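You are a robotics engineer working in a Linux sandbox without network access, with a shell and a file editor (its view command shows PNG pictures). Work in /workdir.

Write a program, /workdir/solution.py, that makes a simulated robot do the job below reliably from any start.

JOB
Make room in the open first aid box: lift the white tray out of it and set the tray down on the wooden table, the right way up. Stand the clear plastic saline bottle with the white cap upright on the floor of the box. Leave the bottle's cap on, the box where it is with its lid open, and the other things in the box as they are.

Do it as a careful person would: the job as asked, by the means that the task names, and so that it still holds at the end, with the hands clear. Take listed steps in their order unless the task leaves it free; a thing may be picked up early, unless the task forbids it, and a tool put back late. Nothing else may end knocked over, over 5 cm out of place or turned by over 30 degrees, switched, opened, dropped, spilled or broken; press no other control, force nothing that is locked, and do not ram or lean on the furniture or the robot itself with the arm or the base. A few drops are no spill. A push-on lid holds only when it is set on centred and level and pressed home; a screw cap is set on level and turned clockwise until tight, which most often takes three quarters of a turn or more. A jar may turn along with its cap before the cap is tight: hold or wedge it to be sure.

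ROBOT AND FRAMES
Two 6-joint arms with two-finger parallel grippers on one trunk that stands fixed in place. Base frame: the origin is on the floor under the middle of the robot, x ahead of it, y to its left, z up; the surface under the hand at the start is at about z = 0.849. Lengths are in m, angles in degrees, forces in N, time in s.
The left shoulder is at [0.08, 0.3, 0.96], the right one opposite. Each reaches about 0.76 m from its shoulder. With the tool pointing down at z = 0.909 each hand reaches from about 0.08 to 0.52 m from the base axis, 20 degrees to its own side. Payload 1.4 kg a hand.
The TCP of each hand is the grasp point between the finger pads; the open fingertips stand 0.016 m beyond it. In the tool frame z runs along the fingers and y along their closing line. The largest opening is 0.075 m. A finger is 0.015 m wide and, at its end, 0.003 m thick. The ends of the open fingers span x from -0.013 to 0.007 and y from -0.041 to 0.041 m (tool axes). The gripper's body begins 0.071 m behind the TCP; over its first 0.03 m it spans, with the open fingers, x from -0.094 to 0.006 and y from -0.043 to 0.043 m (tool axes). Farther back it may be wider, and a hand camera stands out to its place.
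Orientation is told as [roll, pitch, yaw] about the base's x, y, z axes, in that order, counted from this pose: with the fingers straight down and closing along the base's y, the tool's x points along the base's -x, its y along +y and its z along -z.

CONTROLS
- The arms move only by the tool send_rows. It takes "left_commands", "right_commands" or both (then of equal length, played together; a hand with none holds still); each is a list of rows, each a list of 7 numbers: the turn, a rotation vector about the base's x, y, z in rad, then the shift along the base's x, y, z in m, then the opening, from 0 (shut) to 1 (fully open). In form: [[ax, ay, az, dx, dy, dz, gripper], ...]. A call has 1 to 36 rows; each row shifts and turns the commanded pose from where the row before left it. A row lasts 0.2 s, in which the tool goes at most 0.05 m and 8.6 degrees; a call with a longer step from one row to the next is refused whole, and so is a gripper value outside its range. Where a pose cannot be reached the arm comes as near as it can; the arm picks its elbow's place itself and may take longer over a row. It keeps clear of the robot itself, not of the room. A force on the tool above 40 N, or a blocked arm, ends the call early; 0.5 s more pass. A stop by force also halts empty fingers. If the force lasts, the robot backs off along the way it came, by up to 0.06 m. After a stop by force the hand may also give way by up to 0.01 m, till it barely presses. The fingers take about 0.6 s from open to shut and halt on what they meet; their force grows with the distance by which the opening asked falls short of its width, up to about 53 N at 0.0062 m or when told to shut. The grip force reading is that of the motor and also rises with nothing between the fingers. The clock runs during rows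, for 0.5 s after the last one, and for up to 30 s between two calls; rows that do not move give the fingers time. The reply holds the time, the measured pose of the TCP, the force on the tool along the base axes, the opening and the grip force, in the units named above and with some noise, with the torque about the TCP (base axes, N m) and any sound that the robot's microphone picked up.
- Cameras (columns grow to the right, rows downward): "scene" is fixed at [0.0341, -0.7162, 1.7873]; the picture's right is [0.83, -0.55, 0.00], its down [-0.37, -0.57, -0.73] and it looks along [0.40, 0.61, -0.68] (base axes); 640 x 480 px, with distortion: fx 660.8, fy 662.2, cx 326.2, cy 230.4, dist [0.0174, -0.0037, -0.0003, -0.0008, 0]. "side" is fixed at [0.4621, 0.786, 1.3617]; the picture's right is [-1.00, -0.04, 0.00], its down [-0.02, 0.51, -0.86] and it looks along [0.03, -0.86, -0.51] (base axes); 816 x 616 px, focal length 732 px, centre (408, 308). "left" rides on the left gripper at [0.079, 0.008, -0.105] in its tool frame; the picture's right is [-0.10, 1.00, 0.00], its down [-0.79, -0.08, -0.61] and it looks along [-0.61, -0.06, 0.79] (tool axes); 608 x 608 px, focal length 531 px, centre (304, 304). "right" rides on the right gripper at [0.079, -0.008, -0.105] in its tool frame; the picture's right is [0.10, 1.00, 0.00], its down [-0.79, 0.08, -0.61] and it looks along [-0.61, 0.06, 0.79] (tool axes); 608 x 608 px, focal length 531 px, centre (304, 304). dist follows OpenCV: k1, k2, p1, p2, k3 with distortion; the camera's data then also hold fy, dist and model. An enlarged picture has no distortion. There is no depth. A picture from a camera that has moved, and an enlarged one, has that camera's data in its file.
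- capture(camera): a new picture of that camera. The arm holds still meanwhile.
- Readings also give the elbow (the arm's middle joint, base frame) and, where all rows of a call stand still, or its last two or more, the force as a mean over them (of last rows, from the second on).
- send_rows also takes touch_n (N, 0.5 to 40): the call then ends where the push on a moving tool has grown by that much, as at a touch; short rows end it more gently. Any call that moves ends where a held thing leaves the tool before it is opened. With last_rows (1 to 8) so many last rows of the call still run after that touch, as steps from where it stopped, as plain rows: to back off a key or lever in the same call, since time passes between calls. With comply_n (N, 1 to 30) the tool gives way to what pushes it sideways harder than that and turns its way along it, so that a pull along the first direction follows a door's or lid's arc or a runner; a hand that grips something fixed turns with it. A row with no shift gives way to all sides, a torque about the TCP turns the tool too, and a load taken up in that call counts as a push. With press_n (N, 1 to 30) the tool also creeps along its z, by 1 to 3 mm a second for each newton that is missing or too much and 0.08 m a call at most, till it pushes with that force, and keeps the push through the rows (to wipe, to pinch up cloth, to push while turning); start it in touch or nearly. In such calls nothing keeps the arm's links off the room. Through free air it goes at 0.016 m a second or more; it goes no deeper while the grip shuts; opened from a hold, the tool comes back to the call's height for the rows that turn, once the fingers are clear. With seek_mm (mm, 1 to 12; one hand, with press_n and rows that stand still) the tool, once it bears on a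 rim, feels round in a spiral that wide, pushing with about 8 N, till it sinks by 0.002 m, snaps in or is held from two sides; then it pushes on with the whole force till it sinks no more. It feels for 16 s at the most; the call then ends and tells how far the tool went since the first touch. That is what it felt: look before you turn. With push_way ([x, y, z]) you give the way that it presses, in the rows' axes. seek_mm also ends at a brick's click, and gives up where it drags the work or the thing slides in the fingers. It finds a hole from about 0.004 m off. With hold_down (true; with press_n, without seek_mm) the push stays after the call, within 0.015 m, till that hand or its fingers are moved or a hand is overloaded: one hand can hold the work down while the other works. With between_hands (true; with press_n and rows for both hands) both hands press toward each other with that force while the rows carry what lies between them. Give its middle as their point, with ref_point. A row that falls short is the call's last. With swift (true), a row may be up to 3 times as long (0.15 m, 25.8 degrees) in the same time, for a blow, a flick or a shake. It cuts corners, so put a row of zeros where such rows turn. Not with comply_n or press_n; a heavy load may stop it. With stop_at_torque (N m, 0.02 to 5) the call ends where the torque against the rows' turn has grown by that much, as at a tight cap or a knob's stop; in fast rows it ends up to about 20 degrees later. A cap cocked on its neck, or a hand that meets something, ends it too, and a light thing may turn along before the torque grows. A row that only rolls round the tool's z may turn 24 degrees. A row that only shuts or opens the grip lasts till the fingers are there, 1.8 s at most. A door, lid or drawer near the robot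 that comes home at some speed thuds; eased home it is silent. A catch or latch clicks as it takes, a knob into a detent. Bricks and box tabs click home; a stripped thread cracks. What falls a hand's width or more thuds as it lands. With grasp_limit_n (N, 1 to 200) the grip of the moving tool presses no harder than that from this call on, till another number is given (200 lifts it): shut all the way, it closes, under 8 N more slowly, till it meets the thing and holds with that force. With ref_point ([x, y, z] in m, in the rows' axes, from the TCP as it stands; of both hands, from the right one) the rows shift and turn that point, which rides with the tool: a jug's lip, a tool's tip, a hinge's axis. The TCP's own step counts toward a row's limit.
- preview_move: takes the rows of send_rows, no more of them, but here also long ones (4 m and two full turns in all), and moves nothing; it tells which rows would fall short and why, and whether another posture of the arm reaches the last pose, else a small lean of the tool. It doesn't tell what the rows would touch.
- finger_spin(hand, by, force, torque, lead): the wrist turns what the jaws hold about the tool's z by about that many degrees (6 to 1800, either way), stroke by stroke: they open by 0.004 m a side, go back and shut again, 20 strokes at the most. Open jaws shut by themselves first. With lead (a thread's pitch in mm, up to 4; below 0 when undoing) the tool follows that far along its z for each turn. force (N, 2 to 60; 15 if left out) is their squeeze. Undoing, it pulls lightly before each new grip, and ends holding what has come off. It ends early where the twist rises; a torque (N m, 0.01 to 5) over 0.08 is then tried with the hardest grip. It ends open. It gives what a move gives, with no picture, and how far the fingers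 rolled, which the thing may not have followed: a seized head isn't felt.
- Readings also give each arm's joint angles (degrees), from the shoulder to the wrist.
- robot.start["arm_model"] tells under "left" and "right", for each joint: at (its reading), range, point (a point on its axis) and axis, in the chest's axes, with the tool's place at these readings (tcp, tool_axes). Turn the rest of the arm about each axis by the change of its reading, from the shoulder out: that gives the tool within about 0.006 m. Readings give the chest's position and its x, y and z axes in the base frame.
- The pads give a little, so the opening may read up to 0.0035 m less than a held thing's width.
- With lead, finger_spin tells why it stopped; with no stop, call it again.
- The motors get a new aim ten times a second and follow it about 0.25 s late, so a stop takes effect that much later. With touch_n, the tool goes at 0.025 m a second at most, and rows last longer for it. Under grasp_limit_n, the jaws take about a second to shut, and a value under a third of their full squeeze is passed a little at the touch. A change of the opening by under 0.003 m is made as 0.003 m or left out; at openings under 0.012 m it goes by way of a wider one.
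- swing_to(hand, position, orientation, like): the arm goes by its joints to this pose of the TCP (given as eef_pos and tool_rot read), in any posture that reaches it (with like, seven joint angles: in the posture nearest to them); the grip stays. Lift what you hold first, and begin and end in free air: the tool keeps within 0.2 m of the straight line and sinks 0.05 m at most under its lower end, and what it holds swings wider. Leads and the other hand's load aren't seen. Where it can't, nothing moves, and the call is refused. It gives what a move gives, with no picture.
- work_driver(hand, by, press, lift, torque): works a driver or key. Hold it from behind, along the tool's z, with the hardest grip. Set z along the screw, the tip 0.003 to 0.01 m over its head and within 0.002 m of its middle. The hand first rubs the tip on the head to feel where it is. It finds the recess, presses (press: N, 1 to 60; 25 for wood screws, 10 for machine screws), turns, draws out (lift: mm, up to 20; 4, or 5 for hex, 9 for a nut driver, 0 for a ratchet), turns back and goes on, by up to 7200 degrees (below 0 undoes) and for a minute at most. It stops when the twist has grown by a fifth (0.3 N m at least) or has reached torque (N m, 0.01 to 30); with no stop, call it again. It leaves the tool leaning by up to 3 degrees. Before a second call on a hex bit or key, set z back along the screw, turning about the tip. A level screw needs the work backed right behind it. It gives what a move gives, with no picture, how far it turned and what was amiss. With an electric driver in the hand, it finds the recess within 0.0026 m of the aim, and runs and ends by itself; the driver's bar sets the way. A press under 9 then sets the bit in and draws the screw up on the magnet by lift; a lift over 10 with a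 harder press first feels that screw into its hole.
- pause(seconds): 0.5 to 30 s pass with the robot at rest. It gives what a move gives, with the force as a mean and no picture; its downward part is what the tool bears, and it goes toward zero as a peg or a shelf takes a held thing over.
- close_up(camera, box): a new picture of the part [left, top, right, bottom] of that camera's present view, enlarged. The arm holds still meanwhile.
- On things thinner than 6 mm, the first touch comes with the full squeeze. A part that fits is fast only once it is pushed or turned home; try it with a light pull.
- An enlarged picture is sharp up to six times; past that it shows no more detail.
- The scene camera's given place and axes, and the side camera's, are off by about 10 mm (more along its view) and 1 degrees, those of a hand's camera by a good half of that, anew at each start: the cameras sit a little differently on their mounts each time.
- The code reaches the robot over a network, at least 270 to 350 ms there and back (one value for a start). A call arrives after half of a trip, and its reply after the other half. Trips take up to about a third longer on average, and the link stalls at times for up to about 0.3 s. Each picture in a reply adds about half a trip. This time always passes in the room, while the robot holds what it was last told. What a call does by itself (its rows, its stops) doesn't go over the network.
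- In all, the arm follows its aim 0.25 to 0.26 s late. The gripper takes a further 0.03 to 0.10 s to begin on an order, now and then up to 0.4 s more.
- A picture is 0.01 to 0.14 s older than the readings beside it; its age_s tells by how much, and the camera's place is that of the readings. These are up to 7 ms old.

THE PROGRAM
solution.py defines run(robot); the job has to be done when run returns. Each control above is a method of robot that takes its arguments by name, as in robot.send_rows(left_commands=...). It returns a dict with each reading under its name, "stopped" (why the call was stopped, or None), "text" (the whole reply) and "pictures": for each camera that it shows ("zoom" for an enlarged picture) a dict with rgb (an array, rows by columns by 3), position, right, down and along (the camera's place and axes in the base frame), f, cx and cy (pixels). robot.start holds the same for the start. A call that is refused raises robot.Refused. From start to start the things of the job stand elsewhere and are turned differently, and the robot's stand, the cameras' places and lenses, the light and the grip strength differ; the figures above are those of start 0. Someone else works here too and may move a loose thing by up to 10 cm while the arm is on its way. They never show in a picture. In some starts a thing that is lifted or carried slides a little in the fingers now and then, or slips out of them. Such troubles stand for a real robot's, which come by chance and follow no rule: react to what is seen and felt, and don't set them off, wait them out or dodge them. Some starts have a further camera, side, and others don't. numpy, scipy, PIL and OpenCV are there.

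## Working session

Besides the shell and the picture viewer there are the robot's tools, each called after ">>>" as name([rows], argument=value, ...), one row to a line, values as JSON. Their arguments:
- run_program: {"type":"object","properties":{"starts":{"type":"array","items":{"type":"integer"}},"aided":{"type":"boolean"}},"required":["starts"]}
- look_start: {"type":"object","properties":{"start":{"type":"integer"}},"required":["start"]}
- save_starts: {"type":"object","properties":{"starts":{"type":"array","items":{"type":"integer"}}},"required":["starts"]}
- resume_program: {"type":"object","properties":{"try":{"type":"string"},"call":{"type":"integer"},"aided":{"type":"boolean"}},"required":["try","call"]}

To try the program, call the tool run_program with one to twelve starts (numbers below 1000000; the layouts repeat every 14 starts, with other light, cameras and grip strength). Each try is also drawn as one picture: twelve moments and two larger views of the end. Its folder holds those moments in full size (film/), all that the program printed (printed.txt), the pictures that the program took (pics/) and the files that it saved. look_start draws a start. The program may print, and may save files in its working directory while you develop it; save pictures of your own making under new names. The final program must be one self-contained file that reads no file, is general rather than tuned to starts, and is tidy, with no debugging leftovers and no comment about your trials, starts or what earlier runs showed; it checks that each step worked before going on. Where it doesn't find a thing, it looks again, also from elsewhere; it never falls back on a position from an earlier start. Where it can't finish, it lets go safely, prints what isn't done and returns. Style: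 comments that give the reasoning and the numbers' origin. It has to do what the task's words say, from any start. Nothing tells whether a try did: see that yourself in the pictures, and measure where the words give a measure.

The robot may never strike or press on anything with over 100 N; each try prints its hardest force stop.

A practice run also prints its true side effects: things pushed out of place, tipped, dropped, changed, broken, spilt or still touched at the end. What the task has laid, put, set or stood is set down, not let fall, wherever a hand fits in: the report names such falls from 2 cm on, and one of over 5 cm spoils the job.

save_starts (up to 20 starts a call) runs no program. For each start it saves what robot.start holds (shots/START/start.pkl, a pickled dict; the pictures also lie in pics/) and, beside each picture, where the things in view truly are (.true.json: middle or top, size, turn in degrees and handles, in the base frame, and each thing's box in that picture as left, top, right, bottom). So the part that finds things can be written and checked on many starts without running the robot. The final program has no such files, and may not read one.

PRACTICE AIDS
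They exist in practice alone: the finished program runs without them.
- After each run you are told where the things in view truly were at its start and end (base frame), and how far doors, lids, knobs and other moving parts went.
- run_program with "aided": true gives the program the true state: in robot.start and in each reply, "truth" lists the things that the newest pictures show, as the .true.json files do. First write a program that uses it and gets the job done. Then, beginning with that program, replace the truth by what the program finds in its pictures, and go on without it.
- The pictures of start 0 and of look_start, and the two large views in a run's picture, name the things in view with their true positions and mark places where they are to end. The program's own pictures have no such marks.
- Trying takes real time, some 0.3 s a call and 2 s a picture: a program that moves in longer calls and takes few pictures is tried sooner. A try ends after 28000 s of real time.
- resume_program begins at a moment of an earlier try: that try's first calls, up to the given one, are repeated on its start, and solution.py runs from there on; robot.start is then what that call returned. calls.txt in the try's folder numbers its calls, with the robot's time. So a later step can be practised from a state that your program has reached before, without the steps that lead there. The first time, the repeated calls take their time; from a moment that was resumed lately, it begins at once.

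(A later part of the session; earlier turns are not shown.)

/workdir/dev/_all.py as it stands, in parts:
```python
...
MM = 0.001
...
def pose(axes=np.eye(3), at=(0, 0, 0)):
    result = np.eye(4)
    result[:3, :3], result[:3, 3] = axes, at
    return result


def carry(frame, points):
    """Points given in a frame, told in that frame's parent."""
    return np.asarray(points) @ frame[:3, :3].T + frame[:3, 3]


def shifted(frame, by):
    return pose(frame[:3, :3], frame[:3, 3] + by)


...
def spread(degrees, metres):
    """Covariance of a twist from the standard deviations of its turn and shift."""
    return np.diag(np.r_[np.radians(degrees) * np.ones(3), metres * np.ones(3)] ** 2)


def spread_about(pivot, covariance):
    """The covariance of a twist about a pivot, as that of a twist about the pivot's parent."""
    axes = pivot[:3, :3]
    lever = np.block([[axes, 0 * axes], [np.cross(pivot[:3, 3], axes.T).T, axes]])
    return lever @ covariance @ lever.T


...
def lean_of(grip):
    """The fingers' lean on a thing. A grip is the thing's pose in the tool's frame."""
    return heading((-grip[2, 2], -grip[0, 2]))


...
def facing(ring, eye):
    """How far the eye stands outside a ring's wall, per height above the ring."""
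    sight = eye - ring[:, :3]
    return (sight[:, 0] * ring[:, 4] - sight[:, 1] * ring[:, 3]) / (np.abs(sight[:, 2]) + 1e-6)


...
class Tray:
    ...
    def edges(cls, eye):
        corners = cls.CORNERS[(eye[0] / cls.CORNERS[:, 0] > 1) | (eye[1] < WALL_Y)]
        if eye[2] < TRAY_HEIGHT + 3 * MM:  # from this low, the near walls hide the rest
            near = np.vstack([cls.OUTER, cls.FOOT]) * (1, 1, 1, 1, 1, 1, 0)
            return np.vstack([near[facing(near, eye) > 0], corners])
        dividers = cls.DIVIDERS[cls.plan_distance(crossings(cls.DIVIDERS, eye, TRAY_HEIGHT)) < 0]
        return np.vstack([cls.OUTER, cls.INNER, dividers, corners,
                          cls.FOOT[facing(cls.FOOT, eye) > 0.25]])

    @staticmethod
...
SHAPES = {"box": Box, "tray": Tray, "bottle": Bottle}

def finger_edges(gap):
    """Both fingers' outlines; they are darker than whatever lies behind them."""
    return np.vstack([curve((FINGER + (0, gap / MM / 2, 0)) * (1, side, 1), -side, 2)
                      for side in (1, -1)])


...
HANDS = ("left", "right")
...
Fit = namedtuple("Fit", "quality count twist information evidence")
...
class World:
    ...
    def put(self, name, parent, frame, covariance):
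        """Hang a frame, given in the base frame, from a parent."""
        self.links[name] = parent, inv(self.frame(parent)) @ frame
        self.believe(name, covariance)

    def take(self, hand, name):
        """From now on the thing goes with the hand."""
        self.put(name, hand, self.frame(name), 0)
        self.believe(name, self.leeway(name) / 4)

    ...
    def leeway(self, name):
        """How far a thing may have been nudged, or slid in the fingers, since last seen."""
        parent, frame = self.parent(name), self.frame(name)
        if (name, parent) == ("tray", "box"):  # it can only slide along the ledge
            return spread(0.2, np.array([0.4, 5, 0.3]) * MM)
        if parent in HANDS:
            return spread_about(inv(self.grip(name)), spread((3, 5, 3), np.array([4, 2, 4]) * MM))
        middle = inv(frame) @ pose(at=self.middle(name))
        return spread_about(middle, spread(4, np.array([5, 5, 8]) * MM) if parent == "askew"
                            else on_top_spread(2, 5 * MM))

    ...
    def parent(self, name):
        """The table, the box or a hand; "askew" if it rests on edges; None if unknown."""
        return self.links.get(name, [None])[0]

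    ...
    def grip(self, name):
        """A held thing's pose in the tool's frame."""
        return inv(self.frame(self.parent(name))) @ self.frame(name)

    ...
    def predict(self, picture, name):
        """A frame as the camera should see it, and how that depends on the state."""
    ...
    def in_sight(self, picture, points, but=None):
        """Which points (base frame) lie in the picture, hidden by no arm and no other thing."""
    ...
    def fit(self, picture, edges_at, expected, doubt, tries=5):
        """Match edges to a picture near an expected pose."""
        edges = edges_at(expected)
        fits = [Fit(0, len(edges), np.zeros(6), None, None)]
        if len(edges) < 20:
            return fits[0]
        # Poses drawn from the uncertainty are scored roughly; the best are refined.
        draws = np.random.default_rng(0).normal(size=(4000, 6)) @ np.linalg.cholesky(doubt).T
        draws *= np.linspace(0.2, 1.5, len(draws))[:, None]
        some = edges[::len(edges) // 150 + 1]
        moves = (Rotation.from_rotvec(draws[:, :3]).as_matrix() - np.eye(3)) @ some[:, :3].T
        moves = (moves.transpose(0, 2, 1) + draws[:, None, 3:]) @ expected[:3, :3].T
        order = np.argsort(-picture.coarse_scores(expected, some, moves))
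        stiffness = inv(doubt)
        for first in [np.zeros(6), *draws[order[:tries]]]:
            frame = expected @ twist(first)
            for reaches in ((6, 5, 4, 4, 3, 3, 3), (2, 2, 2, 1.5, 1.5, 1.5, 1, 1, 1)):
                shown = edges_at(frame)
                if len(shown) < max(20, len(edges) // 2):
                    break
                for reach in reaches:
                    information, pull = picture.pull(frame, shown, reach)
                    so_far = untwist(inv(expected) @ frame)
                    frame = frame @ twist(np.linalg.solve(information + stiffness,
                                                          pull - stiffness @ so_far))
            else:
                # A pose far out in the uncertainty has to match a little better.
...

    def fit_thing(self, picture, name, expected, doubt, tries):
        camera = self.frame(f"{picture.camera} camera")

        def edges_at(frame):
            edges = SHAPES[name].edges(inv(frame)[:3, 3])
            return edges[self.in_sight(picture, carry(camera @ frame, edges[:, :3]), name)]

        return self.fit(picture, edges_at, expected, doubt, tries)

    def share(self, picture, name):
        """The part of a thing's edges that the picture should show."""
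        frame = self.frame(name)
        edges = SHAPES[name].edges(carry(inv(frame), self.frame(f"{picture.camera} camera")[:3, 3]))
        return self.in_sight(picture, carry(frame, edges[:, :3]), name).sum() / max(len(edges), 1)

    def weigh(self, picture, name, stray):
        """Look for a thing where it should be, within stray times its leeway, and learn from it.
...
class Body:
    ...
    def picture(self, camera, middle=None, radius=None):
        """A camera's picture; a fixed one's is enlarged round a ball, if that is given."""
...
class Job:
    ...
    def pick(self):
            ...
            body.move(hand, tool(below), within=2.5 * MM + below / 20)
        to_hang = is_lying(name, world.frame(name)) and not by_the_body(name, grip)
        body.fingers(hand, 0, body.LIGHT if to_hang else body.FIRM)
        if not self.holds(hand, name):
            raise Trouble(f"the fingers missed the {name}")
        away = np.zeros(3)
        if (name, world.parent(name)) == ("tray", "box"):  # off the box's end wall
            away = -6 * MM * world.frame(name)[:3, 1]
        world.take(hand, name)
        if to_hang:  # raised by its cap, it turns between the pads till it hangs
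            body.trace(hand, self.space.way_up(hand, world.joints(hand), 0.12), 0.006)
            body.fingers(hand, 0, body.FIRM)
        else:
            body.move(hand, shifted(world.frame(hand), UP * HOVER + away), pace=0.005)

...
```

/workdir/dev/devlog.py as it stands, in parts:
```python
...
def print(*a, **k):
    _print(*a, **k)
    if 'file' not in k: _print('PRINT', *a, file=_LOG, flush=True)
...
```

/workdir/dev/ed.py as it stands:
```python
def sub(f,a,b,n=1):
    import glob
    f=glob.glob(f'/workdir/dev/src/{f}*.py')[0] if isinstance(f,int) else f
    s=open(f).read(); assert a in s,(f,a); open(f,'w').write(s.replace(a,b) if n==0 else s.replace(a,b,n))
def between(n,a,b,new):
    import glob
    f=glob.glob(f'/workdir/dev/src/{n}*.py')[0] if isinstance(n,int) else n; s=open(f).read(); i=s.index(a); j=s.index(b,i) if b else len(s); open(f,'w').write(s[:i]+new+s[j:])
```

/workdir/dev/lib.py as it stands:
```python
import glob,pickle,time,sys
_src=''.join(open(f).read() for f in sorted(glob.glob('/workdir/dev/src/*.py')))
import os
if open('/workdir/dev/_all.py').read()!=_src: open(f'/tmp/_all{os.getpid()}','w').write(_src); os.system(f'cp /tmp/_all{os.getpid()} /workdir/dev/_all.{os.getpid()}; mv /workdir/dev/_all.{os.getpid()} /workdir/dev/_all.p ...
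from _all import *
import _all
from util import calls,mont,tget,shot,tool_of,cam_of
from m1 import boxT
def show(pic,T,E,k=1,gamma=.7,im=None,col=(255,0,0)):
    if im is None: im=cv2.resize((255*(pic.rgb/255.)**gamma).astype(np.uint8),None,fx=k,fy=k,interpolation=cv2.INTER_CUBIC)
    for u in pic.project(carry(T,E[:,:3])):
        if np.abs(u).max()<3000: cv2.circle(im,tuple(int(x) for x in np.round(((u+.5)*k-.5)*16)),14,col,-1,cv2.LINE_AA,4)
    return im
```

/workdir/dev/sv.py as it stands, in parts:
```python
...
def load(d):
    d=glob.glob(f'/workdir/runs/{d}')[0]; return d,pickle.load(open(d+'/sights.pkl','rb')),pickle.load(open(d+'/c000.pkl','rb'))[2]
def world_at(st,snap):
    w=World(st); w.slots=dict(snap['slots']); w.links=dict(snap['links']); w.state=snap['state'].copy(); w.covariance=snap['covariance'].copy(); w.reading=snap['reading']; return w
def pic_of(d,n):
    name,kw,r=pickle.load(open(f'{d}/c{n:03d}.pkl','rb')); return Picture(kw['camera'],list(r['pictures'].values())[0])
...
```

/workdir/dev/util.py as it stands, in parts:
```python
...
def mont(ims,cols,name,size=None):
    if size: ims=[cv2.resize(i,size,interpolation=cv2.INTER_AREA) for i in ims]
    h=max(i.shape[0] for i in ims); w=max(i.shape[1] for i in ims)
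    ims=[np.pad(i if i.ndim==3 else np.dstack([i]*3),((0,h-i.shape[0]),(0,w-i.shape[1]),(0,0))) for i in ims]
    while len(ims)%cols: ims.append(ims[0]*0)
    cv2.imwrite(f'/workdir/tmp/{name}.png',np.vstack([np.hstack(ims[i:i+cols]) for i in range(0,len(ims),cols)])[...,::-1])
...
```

View /workdir/tmp/a.png

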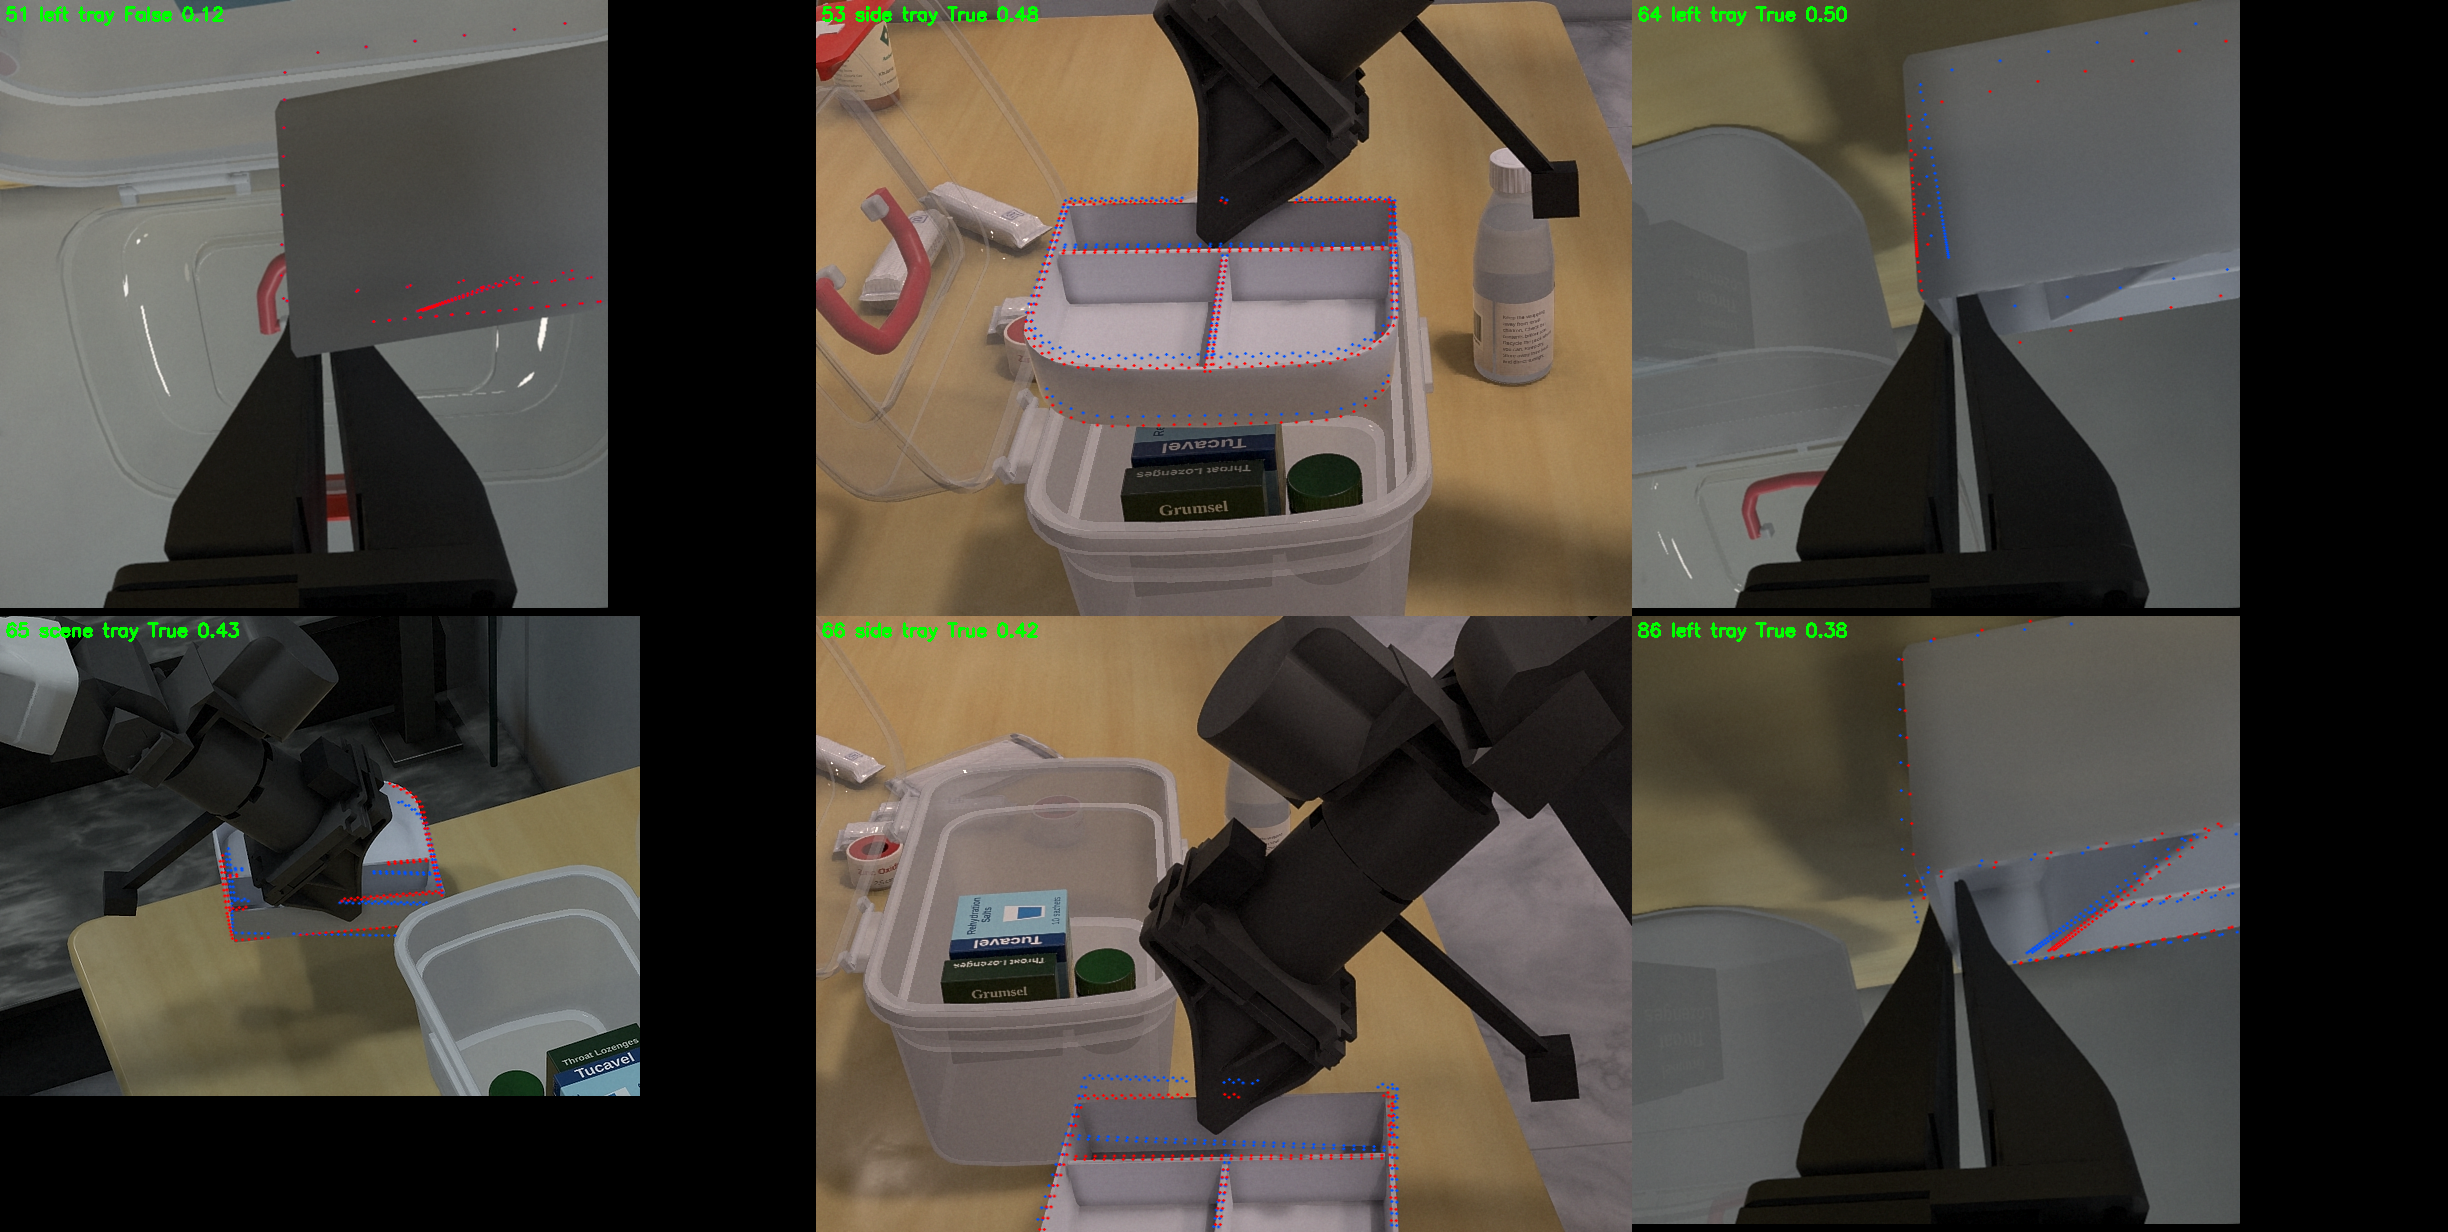

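```bash
cd /workdir/dev; cat t7.py; grep -h -o -E "sight#[0-9]+ (left|right|scene|side) tray@(left|right) .*" ../runs/01[01]*/log.txt | awk '{print $2,$4,$5}' | sort | uniq -c | sort -k2,2 -k3,3 | awk '{n[$2]+=$1; if ($3+0>0) p[$2]+=$1} END {for (k in n) print k,n[k],p[k]}'; for r in ../runs/01[01]*; do echo $r; grep -E "tray@(left|right)" $r/log.txt | sed -E 's/.*sight#([0-9]+) ([a-z]+) .*@[a-z]+ ([-+0-9.]+) q=([0-9.]+).*tcp(.*)/\1 \2 \3 \4 \5/' | head -9 | tr '\n' ';' | sed 's/  */ /g'; echo; done
```

```text
# re-fit logged tray sights with the present model
from sv import *
for r in sys.argv[1:]:
    d,S,st=load(r); o=[]
    for i,(n,cam,name,res,b,a,q) in enumerate(S):
        if name!='tray' or n is None or i>40: continue
        w=world_at(st,b); pic=pic_of(d,n); expected,slopes=w.predict(pic,name)
        f=w.fit_thing(pic,name,expected,2*slopes@w.covariance@slopes.T+w.SIGHT_NOISE+w.leeway(name),8)
        o.append(f"{i}{cam[:2]}@{w.parent(name)[0]} {100*(q or 0):.0f}>{100*(f[0] if f else 0):.0f}")
    print(r,', '.join(o))
side 68 35
left 85 30
scene 63 33
right 28 17
../runs/010_start12
 sight#22 left tray@left True q=0.53 rel [-3.2 0.5 0.1 1.1 -1.6 -3.7] now [504.8 89.3 982.1] yaw -5.8 tilt 3.8 tcp [-12.4 -62. 22.3] lean 48; sight#23 scene tray@left True q=0.52 rel [-1.3 -0.3 -0.4 1.6 0.9 1.2] now [505.7 88.8 983. ] yaw -6.2 tilt 5.0 tcp [-12.5 -62. 21.6] lean 48; sight#24 side tray@left True q=0.47 rel [ 0.3 0. -0. 0. -2.7 -1.6] now [505.8 87.5 981.2] yaw -6.2 tilt 4.8 tcp [-12.7 -61.8 22. ] lean 48; sight#30 left tray@left True q=0.55 rel [ 0. 0. -0. 0.1 -0.1 0.1] now [ 502.6 89.4 1023.4] yaw -6.4 tilt 4.7 tcp [-12.9 -61.7 21.9] lean 48; sight#31 scene tray@left True q=0.53 rel [-0.2 -0. -0.1 0. -0. 1.3] now [ 502.3 89.2 1024.3] yaw -6.5 tilt 4.9 tcp [-13.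 -61.6 21.6] lean 48; sight#32 side tray@left True q=0.47 rel [ 0.1 -0.1 0. 0.3 -0.8 -0.1] now [ 502.7 88.9 1023.7] yaw -6.5 tilt 4.8 tcp [-13.1 -61.6 21.7] lean 48; sight#33 left tray@left True q=0.34 rel [-0. 0. -0. -0.1 -0. 0. ] now [646. 267.8 998.2] yaw -39.2 tilt 4.5 tcp [-13. -61.6 21.6] lean 48; sight#34 scene tray@left True q=0.42 rel [ 0.2 -0.5 -0. 0.9 -0.7 4.3] now [ 645.7 267. 1002.6] yaw -39.2 tilt 4.4 tcp [-13.3 -61.5 21.6] lean 48; sight#35 side tray@left True q=0.52 rel [-0.3 0.3 -0.2 1.1 -2.5 -2.9] now [ 644.4 265.3 1000.9] yaw -39.3 tilt 4.4 tcp [-13.6 -61.5 21.8] lean 48;
../runs/010_start13
 sight#24 left tray@left True q=0.35 rel [-1.5 0.7 0.1 -0.1 0.3 3.4] now [ 577.9 210.2 1009.1] yaw -5.4 tilt 2.5 tcp [-10.3 -61.5 26.1] lean 38; sight#25 scene tray@left True q=0.45 rel [-2.2 -1.3 -0.7 1.5 2.7 0. ] now [ 579.8 211.6 1010. ] yaw -5.9 tilt 4.8 tcp [-10.1 -61.7 25. ] lean 37; sight#26 side tray@left True q=0.48 rel [-0.4 0.2 -0.1 0.6 0.5 -0.3] now [ 579.8 211.5 1009.1] yaw -6.0 tilt 5.1 tcp [-10.3 -61.7 24.8] lean 37; sight#27 left tray@left True q=0.27 rel [-0.1 0.3 0. -0.6 -0.2 -0.7] now [ 500.7 -122.2 910.8] yaw -79.6 tilt 3.2 tcp [ -9.8 -61.6 25.3] lean 37; sight#28 scene tray@left True q=0.51 rel [-0.1 0.5 -0. -3.1 -0.3 -3.6] now [ 499.6 -120.4 908. ] yaw -79.5 tilt 3.3 tcp [ -9.4 -61.5 25.3] lean 37; sight#29 side tray@left True q=0.52 rel [ 0.5 0.3 0.2 0.3 1.3 -1.2] now [ 501.1 -120.5 907.5] yaw -79.4 tilt 3.8 tcp [ -9.5 -61.6 25.5] lean 37; sight#34 left tray@left True q=0.27 rel [-0. 0.2 0.1 -0.4 -0. -0.2] now [ 500.9 -120.6 861.7] yaw -80.0 tilt 0.2 tcp [ -9.2 -61.5 25.6] lean 38; sight#35 scene tray@left True q=0.56 rel [ 0. -0.1 -0.1 0.2 -0.1 0.3] now [ 500.9 -120.8 861.8] yaw -80.1 tilt 0.1 tcp [ -9.2 -61.5 25.6] lean 38; sight#36 left tray@left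 True q=0.27 rel [-0. 0.3 0. -0.3 -0. -0.1] now [ 504.3 -125.1 854.5] yaw -80.1 tilt 1.2 tcp [ -9. -61.5 25.6] lean 38;
../runs/010_start2
 sight#26 left tray@left True q=0.42 rel [-2.2 0.9 -0.5 3.2 0.2 1.9] now [ 484.9 223.4 1009.5] yaw 0.2 tilt 2.1 tcp [ -2.1 -61.7 25.5] lean 26; sight#27 scene tray@left True q=0.45 rel [-1.2 -0.8 0.2 -1.8 -1.6 -0.1] now [ 484. 221.1 1010.3] yaw 0.3 tilt 3.0 tcp [ -1.4 -61.5 24.9] lean 25; sight#28 side tray@left True q=0.46 rel [-0.4 -0.3 -0.3 0.3 1.5 -0.1] now [ 484.1 221.7 1010.4] yaw 0.1 tilt 3.4 tcp [ -1.4 -61.6 24.8] lean 25; sight#29 left tray@left True q=0.36 rel [-0.1 0.4 0.5 -1. -0.2 0.8] now [483.9 406.4 913.2] yaw -89.8 tilt 3.2 tcp [ -1.3 -61.5 24. ] lean 25; sight#30 scene tray@left True q=0.54 rel [ 0.5 1.7 -0.2 -3.5 -2.5 1.2] now [485.5 409.9 913.8] yaw -90.3 tilt 4.8 tcp [ -1.1 -61.3 24. ] lean 26; sight#35 left tray@left True q=0.33 rel [-0. 0.1 0.1 -0.3 -0.1 0.3] now [481.5 405.8 867. ] yaw -89.8 tilt 0.3 tcp [ -1. -61.3 23.6] lean 26; sight#36 left tray@left True q=0.32 rel [-0.6 9.3 0.5 -0.9 -1.3 10.3] now [481.3 406.9 867.8] yaw -89.4 tilt 0.8 tcp [ -0.5 -61.2 22.9] lean 26; sight#37 left tray@left True q=0.33 rel [ 0.1 -1.5 1.2 -0.1 0.9 3.7] now [481.1 407. 868. ] yaw -89.6 tilt 0.8 tcp [ -0.4 -61. 22.7] lean 26; sight#38 scene tray@left True q=0.40 rel [-1.7 -0.2 -1.1 1.4 -2.9 0.3] now [474.8 423. 875.8] yaw 148.5 tilt 91.5 tcp [-13.2 -56.3 12.5] lean 117;
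../runs/010_start4
 sight#29 left tray@left True q=0.48 rel [-0.1 -1.9 0.3 -4. 0.4 -0.8] now [ 545.9 169.9 1002. ] yaw 6.6 tilt 2.4 tcp [-25.4 -26.1 25. ] lean 34; sight#30 scene tray@left True q=0.37 rel [-0. -0.2 1.3 4.4 -3.3 3.8] now [ 548.2 169.2 1003.7] yaw 8.0 tilt 2.7 tcp [-26.8 -25.6 25. ] lean 34; sight#31 side tray@left True q=0.48 rel [ 0.3 1.5 -0.6 -1.3 -3.1 -2.5] now [546.1 167.5 999.6] yaw 7.5 tilt 1.3 tcp [-26.8 -25.3 25.1] lean 35; sight#32 left tray@left True q=0.49 rel [-0.1 3.7 -0.3 -2.8 0.5 -3.8] now [445.7 -89.9 999. ] yaw -69.7 tilt 4.2 tcp [-25.7 -26. 27.2] lean 39; sight#33 scene tray@left True q=0.35 rel [-0.2 1.3 1.4 -1. 8. -3.5] now [450.2 -81.8 995.8] yaw -68.6 tilt 5.4 tcp [-25.1 -27.1 27. ] lean 39; sight#34 side tray@left True q=0.51 rel [-0.1 0.4 -0.5 0.2 0. 0.6] now [449.8 -81. 995.7] yaw -69.2 tilt 5.7 tcp [-24.6 -27.4 26.8] lean 39; sight#39 left tray@left True q=0.50 rel [ 0.1 0.6 0.1 -0.3 -0.2 -0.8] now [443.6 -96. 933.3] yaw -70.1 tilt 4.6 tcp [-24.7 -27.1 27.3] lean 40; sight#40 scene tray@left True q=0.35 rel [ 0. 0.6 0.8 -1.4 3.2 -1.6] now [444.8 -92.4 933.5] yaw -69.5 tilt 5.2 tcp [-24.8 -27.2 27.3] lean 40; sight#41 side tray@left True q=0.40 rel [-0.1 0.2 -0.3 2.2 -1.6 -1.7] now [443.7 -93.6 932.9] yaw -69.8 tilt 5.5 tcp [-25.1 -27.1 27.5] lean 40;
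../runs/010_start7
 sight#23 right tray@right True q=0.54 rel [ 0. -1.9 -0. 0.9 -0.2 1.1] now [534.8 126.4 999.5] yaw -5.9 tilt 1.4 tcp [ 2.2 -61. 27.4] lean 63; sight#24 scene tray@right True q=0.51 rel [-3.1 0.2 0.3 0.9 1.5 0.1] now [534.2 126. 998.1] yaw -5.6 tilt 3.9 tcp [ 1.5 -61.6 26.1] lean 63; sight#25 side tray@right True q=0.54 rel [-0.3 -0.5 0.3 -0.2 -0.6 -1.7] now [533.9 125.8 997. ] yaw -5.3 tilt 4.2 tcp [ 1.8 -61.6 26.3] lean 62; sight#26 right tray@right True q=0.40 rel [-0.1 0. 0.2 -0. -0.3 -0. ] now [ 423. -408.5 943.5] yaw 1.9 tilt 28.6 tcp [ 1.7 -61.4 26.2] lean 62; sight#27 scene tray@right True q=0.32 rel [-1.3 -3.7 -0.6 3.5 0.7 -0.9] now [ 428.3 -408.9 950.1] yaw 1.4 tilt 25.1 tcp [ 1.2 -61.7 25.7] lean 62; sight#32 right tray@right True q=0.55 rel [-0. -0. 0.2 -0.1 -0.1 -0. ] now [ 422.1 -409. 902. ] yaw 2.2 tilt 27.3 tcp [ 1.5 -61.7 25.7] lean 62; sight#33 scene tray@right True q=0.40 rel [ 0.2 -1.2 0.1 1. 2.1 2.5] now [ 423.5 -407.2 904.2] yaw 2.3 tilt 26.2 tcp [ 1.7 -61.7 25.5] lean 61; sight#34 right tray@right True q=0.53 rel [-0. 0.1 0.3 -0.1 -0. -0.1] now [ 411.4 -409.2 864.7] yaw 2.7 tilt 25.5 tcp [ 1.5 -61.7 25.5] lean 61; sight#35 scene tray@right False q=0.10 rel [-0. -0. 0. 0. 0. 0.] now [ 411.4 -409.2 864.7] yaw 2.7 tilt 25.5 tcp [ 1.5 -61.7 25.5] lean 61;
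../runs/010_start8
 sight#27 left tray@left True q=0.43 rel [-2.2 -0.6 0.5 0.7 -0.2 3.1] now [542.8 199. 999.3] yaw -5.0 tilt 3.0 tcp [ -1.2 -61.1 25. ] lean 37; sight#28 scene tray@left True q=0.44 rel [-2.5 -1.2 -0.6 1.7 1.4 -0.3] now [544.6 198.9 999.7] yaw -5.5 tilt 5.6 tcp [ -1.2 -61.1 23.7] lean 36; sight#29 side tray@left True q=0.46 rel [ 0.4 -0. 0. 0.5 -0.8 -0.5] now [545. 198.7 999.2] yaw -5.5 tilt 5.3 tcp [ -1.4 -61.2 24.1] lean 36; sight#30 left tray@left True q=0.53 rel [-0. 0.2 0.1 -0.3 -0.1 0.3] now [418.2 -81.7 900. ] yaw -20.2 tilt 0.3 tcp [ -1.3 -61.1 23.8] lean 36; sight#31 scene tray@left True q=0.49 rel [ 0.1 -0. -0.1 -2.2 2.3 -0.8] now [416.4 -80.9 899.7] yaw -20.0 tilt 0.4 tcp [ -1.2 -61.1 23.8] lean 36; sight#32 side tray@left True q=0.50 rel [ 0.1 0.1 -0.1 1.4 -3.1 -1.6] now [417.4 -82.3 896.9] yaw -20.3 tilt 0.5 tcp [ -1.3 -61.1 23.8] lean 36; sight#37 left tray@left True q=0.52 rel [-0. -0.1 0. -0.1 -0. -0.9] now [420. -79.9 853.9] yaw -19.9 tilt 0.1 tcp [ -1.1 -61.1 24.6] lean 36; sight#38 scene tray@left True q=0.42 rel [ 0.4 0. -0. -1.1 3. -1.9] now [420. -77.6 850.4] yaw -19.8 tilt 0.3 tcp [ -1.1 -61.1 24.5] lean 35; sight#39 side tray@left True q=0.52 rel [-0.3 -0.1 -0. 0.9 -1.9 -1.5] now [420.1 -79.6 849.8] yaw -19.9 tilt 0.1 tcp [ -1.2 -61.1 24.6] lean 35;
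../runs/011_start14
56 left +0.09 0.43 [-11.4 -61.2 25.8] lean 38;57 scene +0.21 0.45 [-11.5 -61.5 25.1] lean 37;58 side +0.23 0.45 [-11.6 -61.5 25.1] lean 37;59 left +0.08 0.41 [-11.4 -61.5 24.8] lean 37;60 scene +0.15 0.44 [-10.9 -61.4 24.6] lean 37;61 side +0.17 0.46 [-11. -61.5 24.8] lean 37;66 left +0.09 0.43 [-10.9 -61.4 24.6] lean 37;67 scene +0.17 0.51 [-10.8 -61.4 24.6] lean 37;68 side +0.21 0.52 [-10.8 -61.4 24.7] lean 37;
../runs/011_start15
51 right +0.09 0.44 [-11.5 -62.3 26.2] lean 49;52 scene +0.20 0.45 [-11.8 -62.2 25.5] lean 49;53 side +0.27 0.50 [-11.7 -62.2 25. ] lean 49;54 right +0.09 0.44 [-11.6 -62.2 25. ] lean 49;55 scene +0.27 0.52 [-12. -62.2 25.1] lean 49;56 side +0.31 0.54 [-12. -62.2 25.1] lean 49;61 right +0.10 0.46 [-11.9 -62.1 25.1] lean 49;62 scene +0.26 0.52 [-11.9 -62.1 25.1] lean 49;63 side +0.30 0.54 [-11.9 -62.2 25.1] lean 49;
../runs/011_start19
51 right +0.08 0.41 [ 1.4 -60.8 25.2] lean 41;52 scene +0.21 0.51 [ 1.2 -60.8 24.6] lean 41;53 side +0.18 0.42 [ 1.4 -61. 24.7] lean 41;54 right +0.17 0.54 [ 1.4 -61.2 24.7] lean 41;55 scene +0.23 0.57 [ 1.1 -61.1 24.7] lean 41;56 side +0.25 0.52 [ 1.2 -61.2 24.8] lean 41;61 right +0.18 0.57 [ 1.2 -61.2 24.8] lean 41;62 scene +0.22 0.57 [ 1.2 -61.2 24.8] lean 41;63 side +0.24 0.55 [ 1.2 -61.2 24.8] lean 41;
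../runs/011_start20
51 left -0.04 0.12 [ -0.6 -61.2 30.2] lean 49;52 scene +0.10 0.45 [ -0.1 -61.6 26.9] lean 48;53 side +0.25 0.48 [ -0.3 -62.1 27.3] lean 49;54 side +0.25 0.48 [ 0.5 -66. 23. ] lean 49;55 left -0.02 0.07 [ 0.5 -66. 23. ] lean 49;56 side +0.25 0.48 [ 0.5 -65.6 23.3] lean 49;57 left -0.02 0.06 [ 0.5 -65.6 23.3] lean 49;58 scene +0.11 0.47 [ 1. -60.5 20.8] lean 48;59 left -0.01 0.17 [ 1. -60.5 20.8] lean 48;
../runs/011_start23
58 left +0.05 0.38 [ 0.3 -60.5 20.9] lean 48;59 scene +0.26 0.50 [ -0.2 -60.9 20.4] lean 48;60 side +0.20 0.46 [ -0.3 -60.7 20.7] lean 48;61 left +0.05 0.36 [ -0.1 -60.7 20.6] lean 48;62 scene +0.25 0.49 [ -0. -60.7 20.5] lean 48;63 side +0.28 0.56 [ -0. -60.7 20.5] lean 48;64 left +0.05 0.36 [ 0.1 -60.7 20.5] lean 48;65 scene +0.25 0.49 [ 0.1 -60.7 20.5] lean 48;66 side +0.28 0.56 [ 0.1 -60.7 20.5] lean 48;
../runs/011_start25
49 right -0.01 0.00 [ 2.7 -58.2 25.8] lean 61;50 scene +0.22 0.51 [ 1.4 -59.8 24.3] lean 60;51 side +0.29 0.53 [ 1.4 -59.9 23.5] lean 61;52 side +0.34 0.57 [ -3.6 -67.3 17.9] lean 60;53 right +0.01 0.26 [ -1.5 -62.1 21.7] lean 61;54 scene +0.22 0.51 [ 0.7 -61.8 21.7] lean 61;55 side +0.34 0.57 [ -3.5 -67.2 18. ] lean 60;56 right +0.01 0.26 [ -1.4 -62. 21.7] lean 61;57 scene +0.22 0.51 [ 0.7 -61.8 21.7] lean 61;
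```

```bash
cd /workdir/dev; cp -r src src_v3; export OMP_NUM_THREADS=1 OPENBLAS_NUM_THREADS=1; python3 - <<'E'
from ed import *
sub(50,'''    def take(self, hand, name):
        """From now on the thing goes with the hand."""
        self.put(name, hand, self.frame(name), 0)
''','''    def take(self, hand, name, pinch):
        """From now on the thing goes with the hand, whose fingers have centred this point of it."""
        tool, frame = self.frame(hand), self.frame(name)
        self.put(name, hand, shifted(frame, -carry(inv(tool) @ frame, pinch)[1] * tool[:3, 1]), 0)
''')
sub(90,"world.take(hand, name)","world.take(hand, name, inv(grip)[:3, 3])")
sub(50,'''        if parent in HANDS:
            return spread_about(inv(self.grip(name)), spread((3, 5, 3), np.array([4, 2, 4]) * MM))
''','''        if parent in HANDS and name == "tray":  # its wall stays between the pads, but it sags
            return spread_about(pose(at=inv(self.grip(name))[:3, 3]),
                                spread((3, 5, 1), np.array([4, 1, 4]) * MM))
        if parent in HANDS:
            return spread_about(inv(self.grip(name)), spread((3, 5, 3), np.array([4, 2, 4]) * MM))
''')
sub(50,'''    def fit_thing(self, picture, name, expected, doubt, tries):
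        camera = self.frame(f"{picture.camera} camera")

        def edges_at(frame):
            edges = SHAPES[name].edges(inv(frame)[:3, 3])
''','''    def fit_thing(self, picture, name, expected, doubt, tries):
        camera = self.frame(f"{picture.camera} camera")

        def edges_at(frame):
            edges = plain_edges(name, inv(frame)[:3, 3])
''')
sub(50,'''        edges = SHAPES[name].edges(carry(inv(frame), self.frame(f"{picture.camera} camera")[:3, 3]))
''','''        edges = plain_edges(name, carry(inv(frame), self.frame(f"{picture.camera} camera")[:3, 3]))
''')
sub(20,'''

def finger_edges(gap):''','''

def plain_edges(name, eye):
    """A thing's edges but those seen end-on: their points crowd together and match anything."""
    edges = SHAPES[name].edges(eye)
    sight = edges[:, :3] - eye
    return edges[norm(np.cross(sight, edges[:, 3:6]), axis=1) > 0.22 * norm(sight, axis=1)]


def finger_edges(gap):''')
sub(50,"max(20, len(edges) // 2)","max(20, len(edges) // 4)")
E
cat > t7b.py <<'E'
# re-fit logged hand-camera tray sights with the present model
from sv import *
np.set_printoptions(precision=0,suppress=True,linewidth=220)
for r in sys.argv[1:]:
    d,S,st=load(r); o=[]; done=set()
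    for i,(n,cam,name,res,b,a,q) in enumerate(S):
        if name!='tray' or n is None or cam not in HANDS or n in done: continue
        done.add(n)
        w=world_at(st,b); pic=pic_of(d,n); expected,slopes=w.predict(pic,name)
        f=w.fit_thing(pic,name,expected,2*slopes@w.covariance@slopes.T+w.SIGHT_NOISE+w.leeway(name),8)
        wt=w.weigh(pic,name,1)
        o.append(f"{i}@{w.parent(name)[0]} {100*(q or 0):.0f}>{100*f[0]:.0f} n{f.count}"+(f" {inv(w.grip(name))[:3,3]*1e3} {lean_of(w.grip(name)):.0f}" if w.parent(name) in HANDS else ''))
    print(r,', '.join(o))
E
(python3 t7b.py 010_start12 010_start7 011_start15 > /tmp/a.txt &  python3 t7b.py 011_start20 011_start23 011_start25 > /tmp/b.txt; wait); cat /tmp/a.txt /tmp/b.txt | sed 's/  */ /g; s/\. / /g'
```

```text
010_start12 19@b 26>26 n156, 20@b 36>40 n180, 21@b 35>35 n62, 22@l 53>48 n74 [-12 -62 22.] 49, 30@l 55>49 n75 [-13 -62 22.] 48, 33@l 34>37 n75 [-13 -62 22.] 48, 39@l 33>35 n75 [-14 -61 22.] 48, 53@l 34>66 n20 [-14 -61 22.] 49, 67@l 35>35 n64 [-14 -61 22.] 48, 69@l 34>31 n64 [-14 -62 22.] 48
010_start7 19@b 30>31 n123, 20@b 59>0 n7, 23@r 54>0 n13 [ 2 -61 28.] 65, 26@r 40>0 n12 [ 2 -62 26.] 62, 32@r 55>0 n13 [ 2 -62 26.] 62, 34@r 53>0 n12 [ 2 -62 25.] 61
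011_start15 21@b 30>30 n177, 22@b 28>30 n172, 23@b 34>0 n4, 27@b 46>46 n279, 43@b 45>45 n287, 47@b 22>22 n177, 48@b 27>30 n195, 49@b 25>42 n96, 51@r 44>42 n124 [-11 -62 26.] 49, 54@r 44>44 n122 [-12 -62 25.] 49, 61@r 46>45 n122 [-12 -62 25.] 49, 64@r 45>46 n146 [-12 -62 25.] 49
011_start20 17@b 20>20 n170, 20@b 20>22 n162, 26@b 41>41 n280, 45@b 44>44 n284, 48@b 30>30 n161, 49@b 31>34 n153, 51@l 12>10 n102 [ -1 -61 30.] 49, 64@l 50>35 n101 [ 0 -62 27.] 48, 70@l 5>40 n32 [ -0 -55 22.] 46, 77@l 43>51 n40 [ 2 -56 33.] 50, 84@l 42>41 n40 [ 5 -55 30.] 51
011_start23 20@b 20>20 n184, 23@b 20>19 n198, 26@b 25>29 n76, 30@b 39>39 n261, 49@b 41>41 n277, 51@b 19>19 n156, 54@b 20>22 n182, 57@b 25>28 n76, 58@l 38>44 n59 [ 0 -60 21.] 48, 61@l 36>45 n59 [ -0 -61 21.] 48, 64@l 36>46 n59 [ 0 -61 21.] 48, 67@l 36>46 n59 [ 0 -61 21.] 48, 70@l 36>45 n60 [ 0 -61 20.] 48, 73@l 36>45 n60 [ 0 -61 20.] 48, 76@l 36>45 n60 [ 0 -61 20.] 48
011_start25 17@b 26>28 n157, 18@b 22>25 n104, 24@b 47>47 n276, 40@b 40>40 n269, 43@b 27>27 n152, 44@b 20>28 n122, 49@r 0>0 n13 [ 3 -58 26.] 61, 70@r 59>0 n11 [ 1 -60 23.] 61, 77@r 64>0 n16 [ 1 -60 26.] 59, 80@r 64>0 n16 [ 1 -60 27.] 59
```

```bash
cd /workdir/dev; export OMP_NUM_THREADS=1 OPENBLAS_NUM_THREADS=1; python3 - <<'E'
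from ed import *
sub(20,'''            near = np.vstack([cls.OUTER, cls.FOOT]) * (1, 1, 1, 1, 1, 1, 0)
            return np.vstack([near[facing(near, eye) > 0], corners])
''','''            near = np.vstack([cls.OUTER, cls.FOOT]) * (1, 1, 1, 1, 1, 1, 0)
            near = np.vstack([near[facing(near, eye) > 0], corners])
            # Only a hand's camera gets here, and so near that it needs more points.
            return np.vstack([np.c_[near[:, :3] + by * near[:, 3:6], near[:, 3:]]
                              for by in (-1.5 * MM, 0, 1.5 * MM)])
''')
sub(50,'''        fits = [Fit(0, len(edges), np.zeros(6), None, None)]
        if len(edges) < 20:
            return fits[0]
''','''        fits = [Fit(0, len(edges), np.zeros(6), None, None)]
        if len(edges) < 20:  # too few to count either way
            return fits[0]._replace(count=0)
''')
E
(python3 t7b.py 010_start12 010_start7 011_start15 > /tmp/a.txt &  python3 t7b.py 011_start20  011_start25 > /tmp/b.txt; wait); cat /tmp/a.txt /tmp/b.txt | sed 's/  */ /g; s/\. / /g'
```

```text
010_start12 19@b 26>26 n156, 20@b 36>40 n180, 21@b 35>35 n62, 22@l 53>48 n74 [-12 -62 22.] 49, 30@l 55>49 n75 [-13 -62 22.] 48, 33@l 34>37 n75 [-13 -62 22.] 48, 39@l 33>35 n75 [-14 -61 22.] 48, 53@l 34>47 n61 [-12 -62 22.] 49, 67@l 35>35 n64 [-14 -61 22.] 48, 69@l 34>31 n64 [-14 -62 22.] 48
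010_start7 19@b 30>31 n123, 20@b 59>38 n25, 23@r 54>24 n45 [ 2 -61 29.] 64, 26@r 40>33 n82 [ 2 -62 30.] 56, 32@r 55>32 n88 [ 1 -62 29.] 55, 34@r 53>24 n26 [ 2 -62 22.] 67
011_start15 21@b 30>30 n177, 22@b 28>30 n172, 23@b 34>0 n0, 27@b 46>46 n279, 43@b 45>45 n287, 47@b 22>22 n177, 48@b 27>30 n195, 49@b 25>42 n96, 51@r 44>42 n124 [-11 -62 26.] 49, 54@r 44>44 n122 [-12 -62 25.] 49, 61@r 46>45 n122 [-12 -62 25.] 49, 64@r 45>46 n146 [-12 -62 25.] 49
011_start20 17@b 20>20 n170, 20@b 20>22 n162, 26@b 41>41 n280, 45@b 44>44 n284, 48@b 30>30 n161, 49@b 31>34 n153, 51@l 12>44 n51 [ -0 -61 29.] 52, 64@l 50>44 n51 [ -0 -61 25.] 49, 70@l 5>36 n89 [ -1 -55 21.] 46, 77@l 43>46 n118 [ 1 -56 33.] 50, 84@l 42>43 n93 [ 6 -55 29.] 51
011_start25 17@b 26>28 n157, 18@b 22>25 n104, 24@b 47>47 n276, 40@b 40>40 n269, 43@b 27>27 n152, 44@b 20>28 n122, 49@r 0>33 n32 [ 2 -58 25.] 63, 70@r 59>54 n48 [ 1 -60 28.] 61, 77@r 64>59 n43 [ 1 -60 27.] 59, 80@r 64>70 n96 [ 3 -60 30.] 54
```

```bash
cd /workdir/dev; export OMP_NUM_THREADS=1 OPENBLAS_NUM_THREADS=1; cat > sv2.py <<'E'
# sv2.py run:id ... : re-weigh sights with the present code (before = blue, after = red)
from sv import *
ims=[]
for arg in sys.argv[1:]:
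    r,i=arg.split(':'); d,S,st=load(r); n,cam,name,res,b,a,q=S[int(i)]; pic=pic_of(d,n); im=None; w=world_at(st,b)
    for col in ((0,80,255),(255,0,0)):
        F=inv(w.frame(cam+' camera'))@w.frame(name); E=plain_edges(name,inv(F)[:3,3]); E=E[w.in_sight(pic,carry(w.frame(name),E[:,:3]),name)]
        im=show(pic,F,E,im=im,col=col,gamma=.8)
        if col[2]: wt=w.weigh(pic,name,1)
    cv2.putText(im,f'{arg} {wt:.2f}',(5,20),0,.6,(0,255,0),2); ims.append(im)
mont(ims,min(3,len(ims)) if len(ims)!=4 else 2,'a')
E
python3 sv2.py 010_start7:23 010_start7:26 010_start7:34 011_start25:49 011_start25:70 011_start25:80
```

```text
(no output)
```

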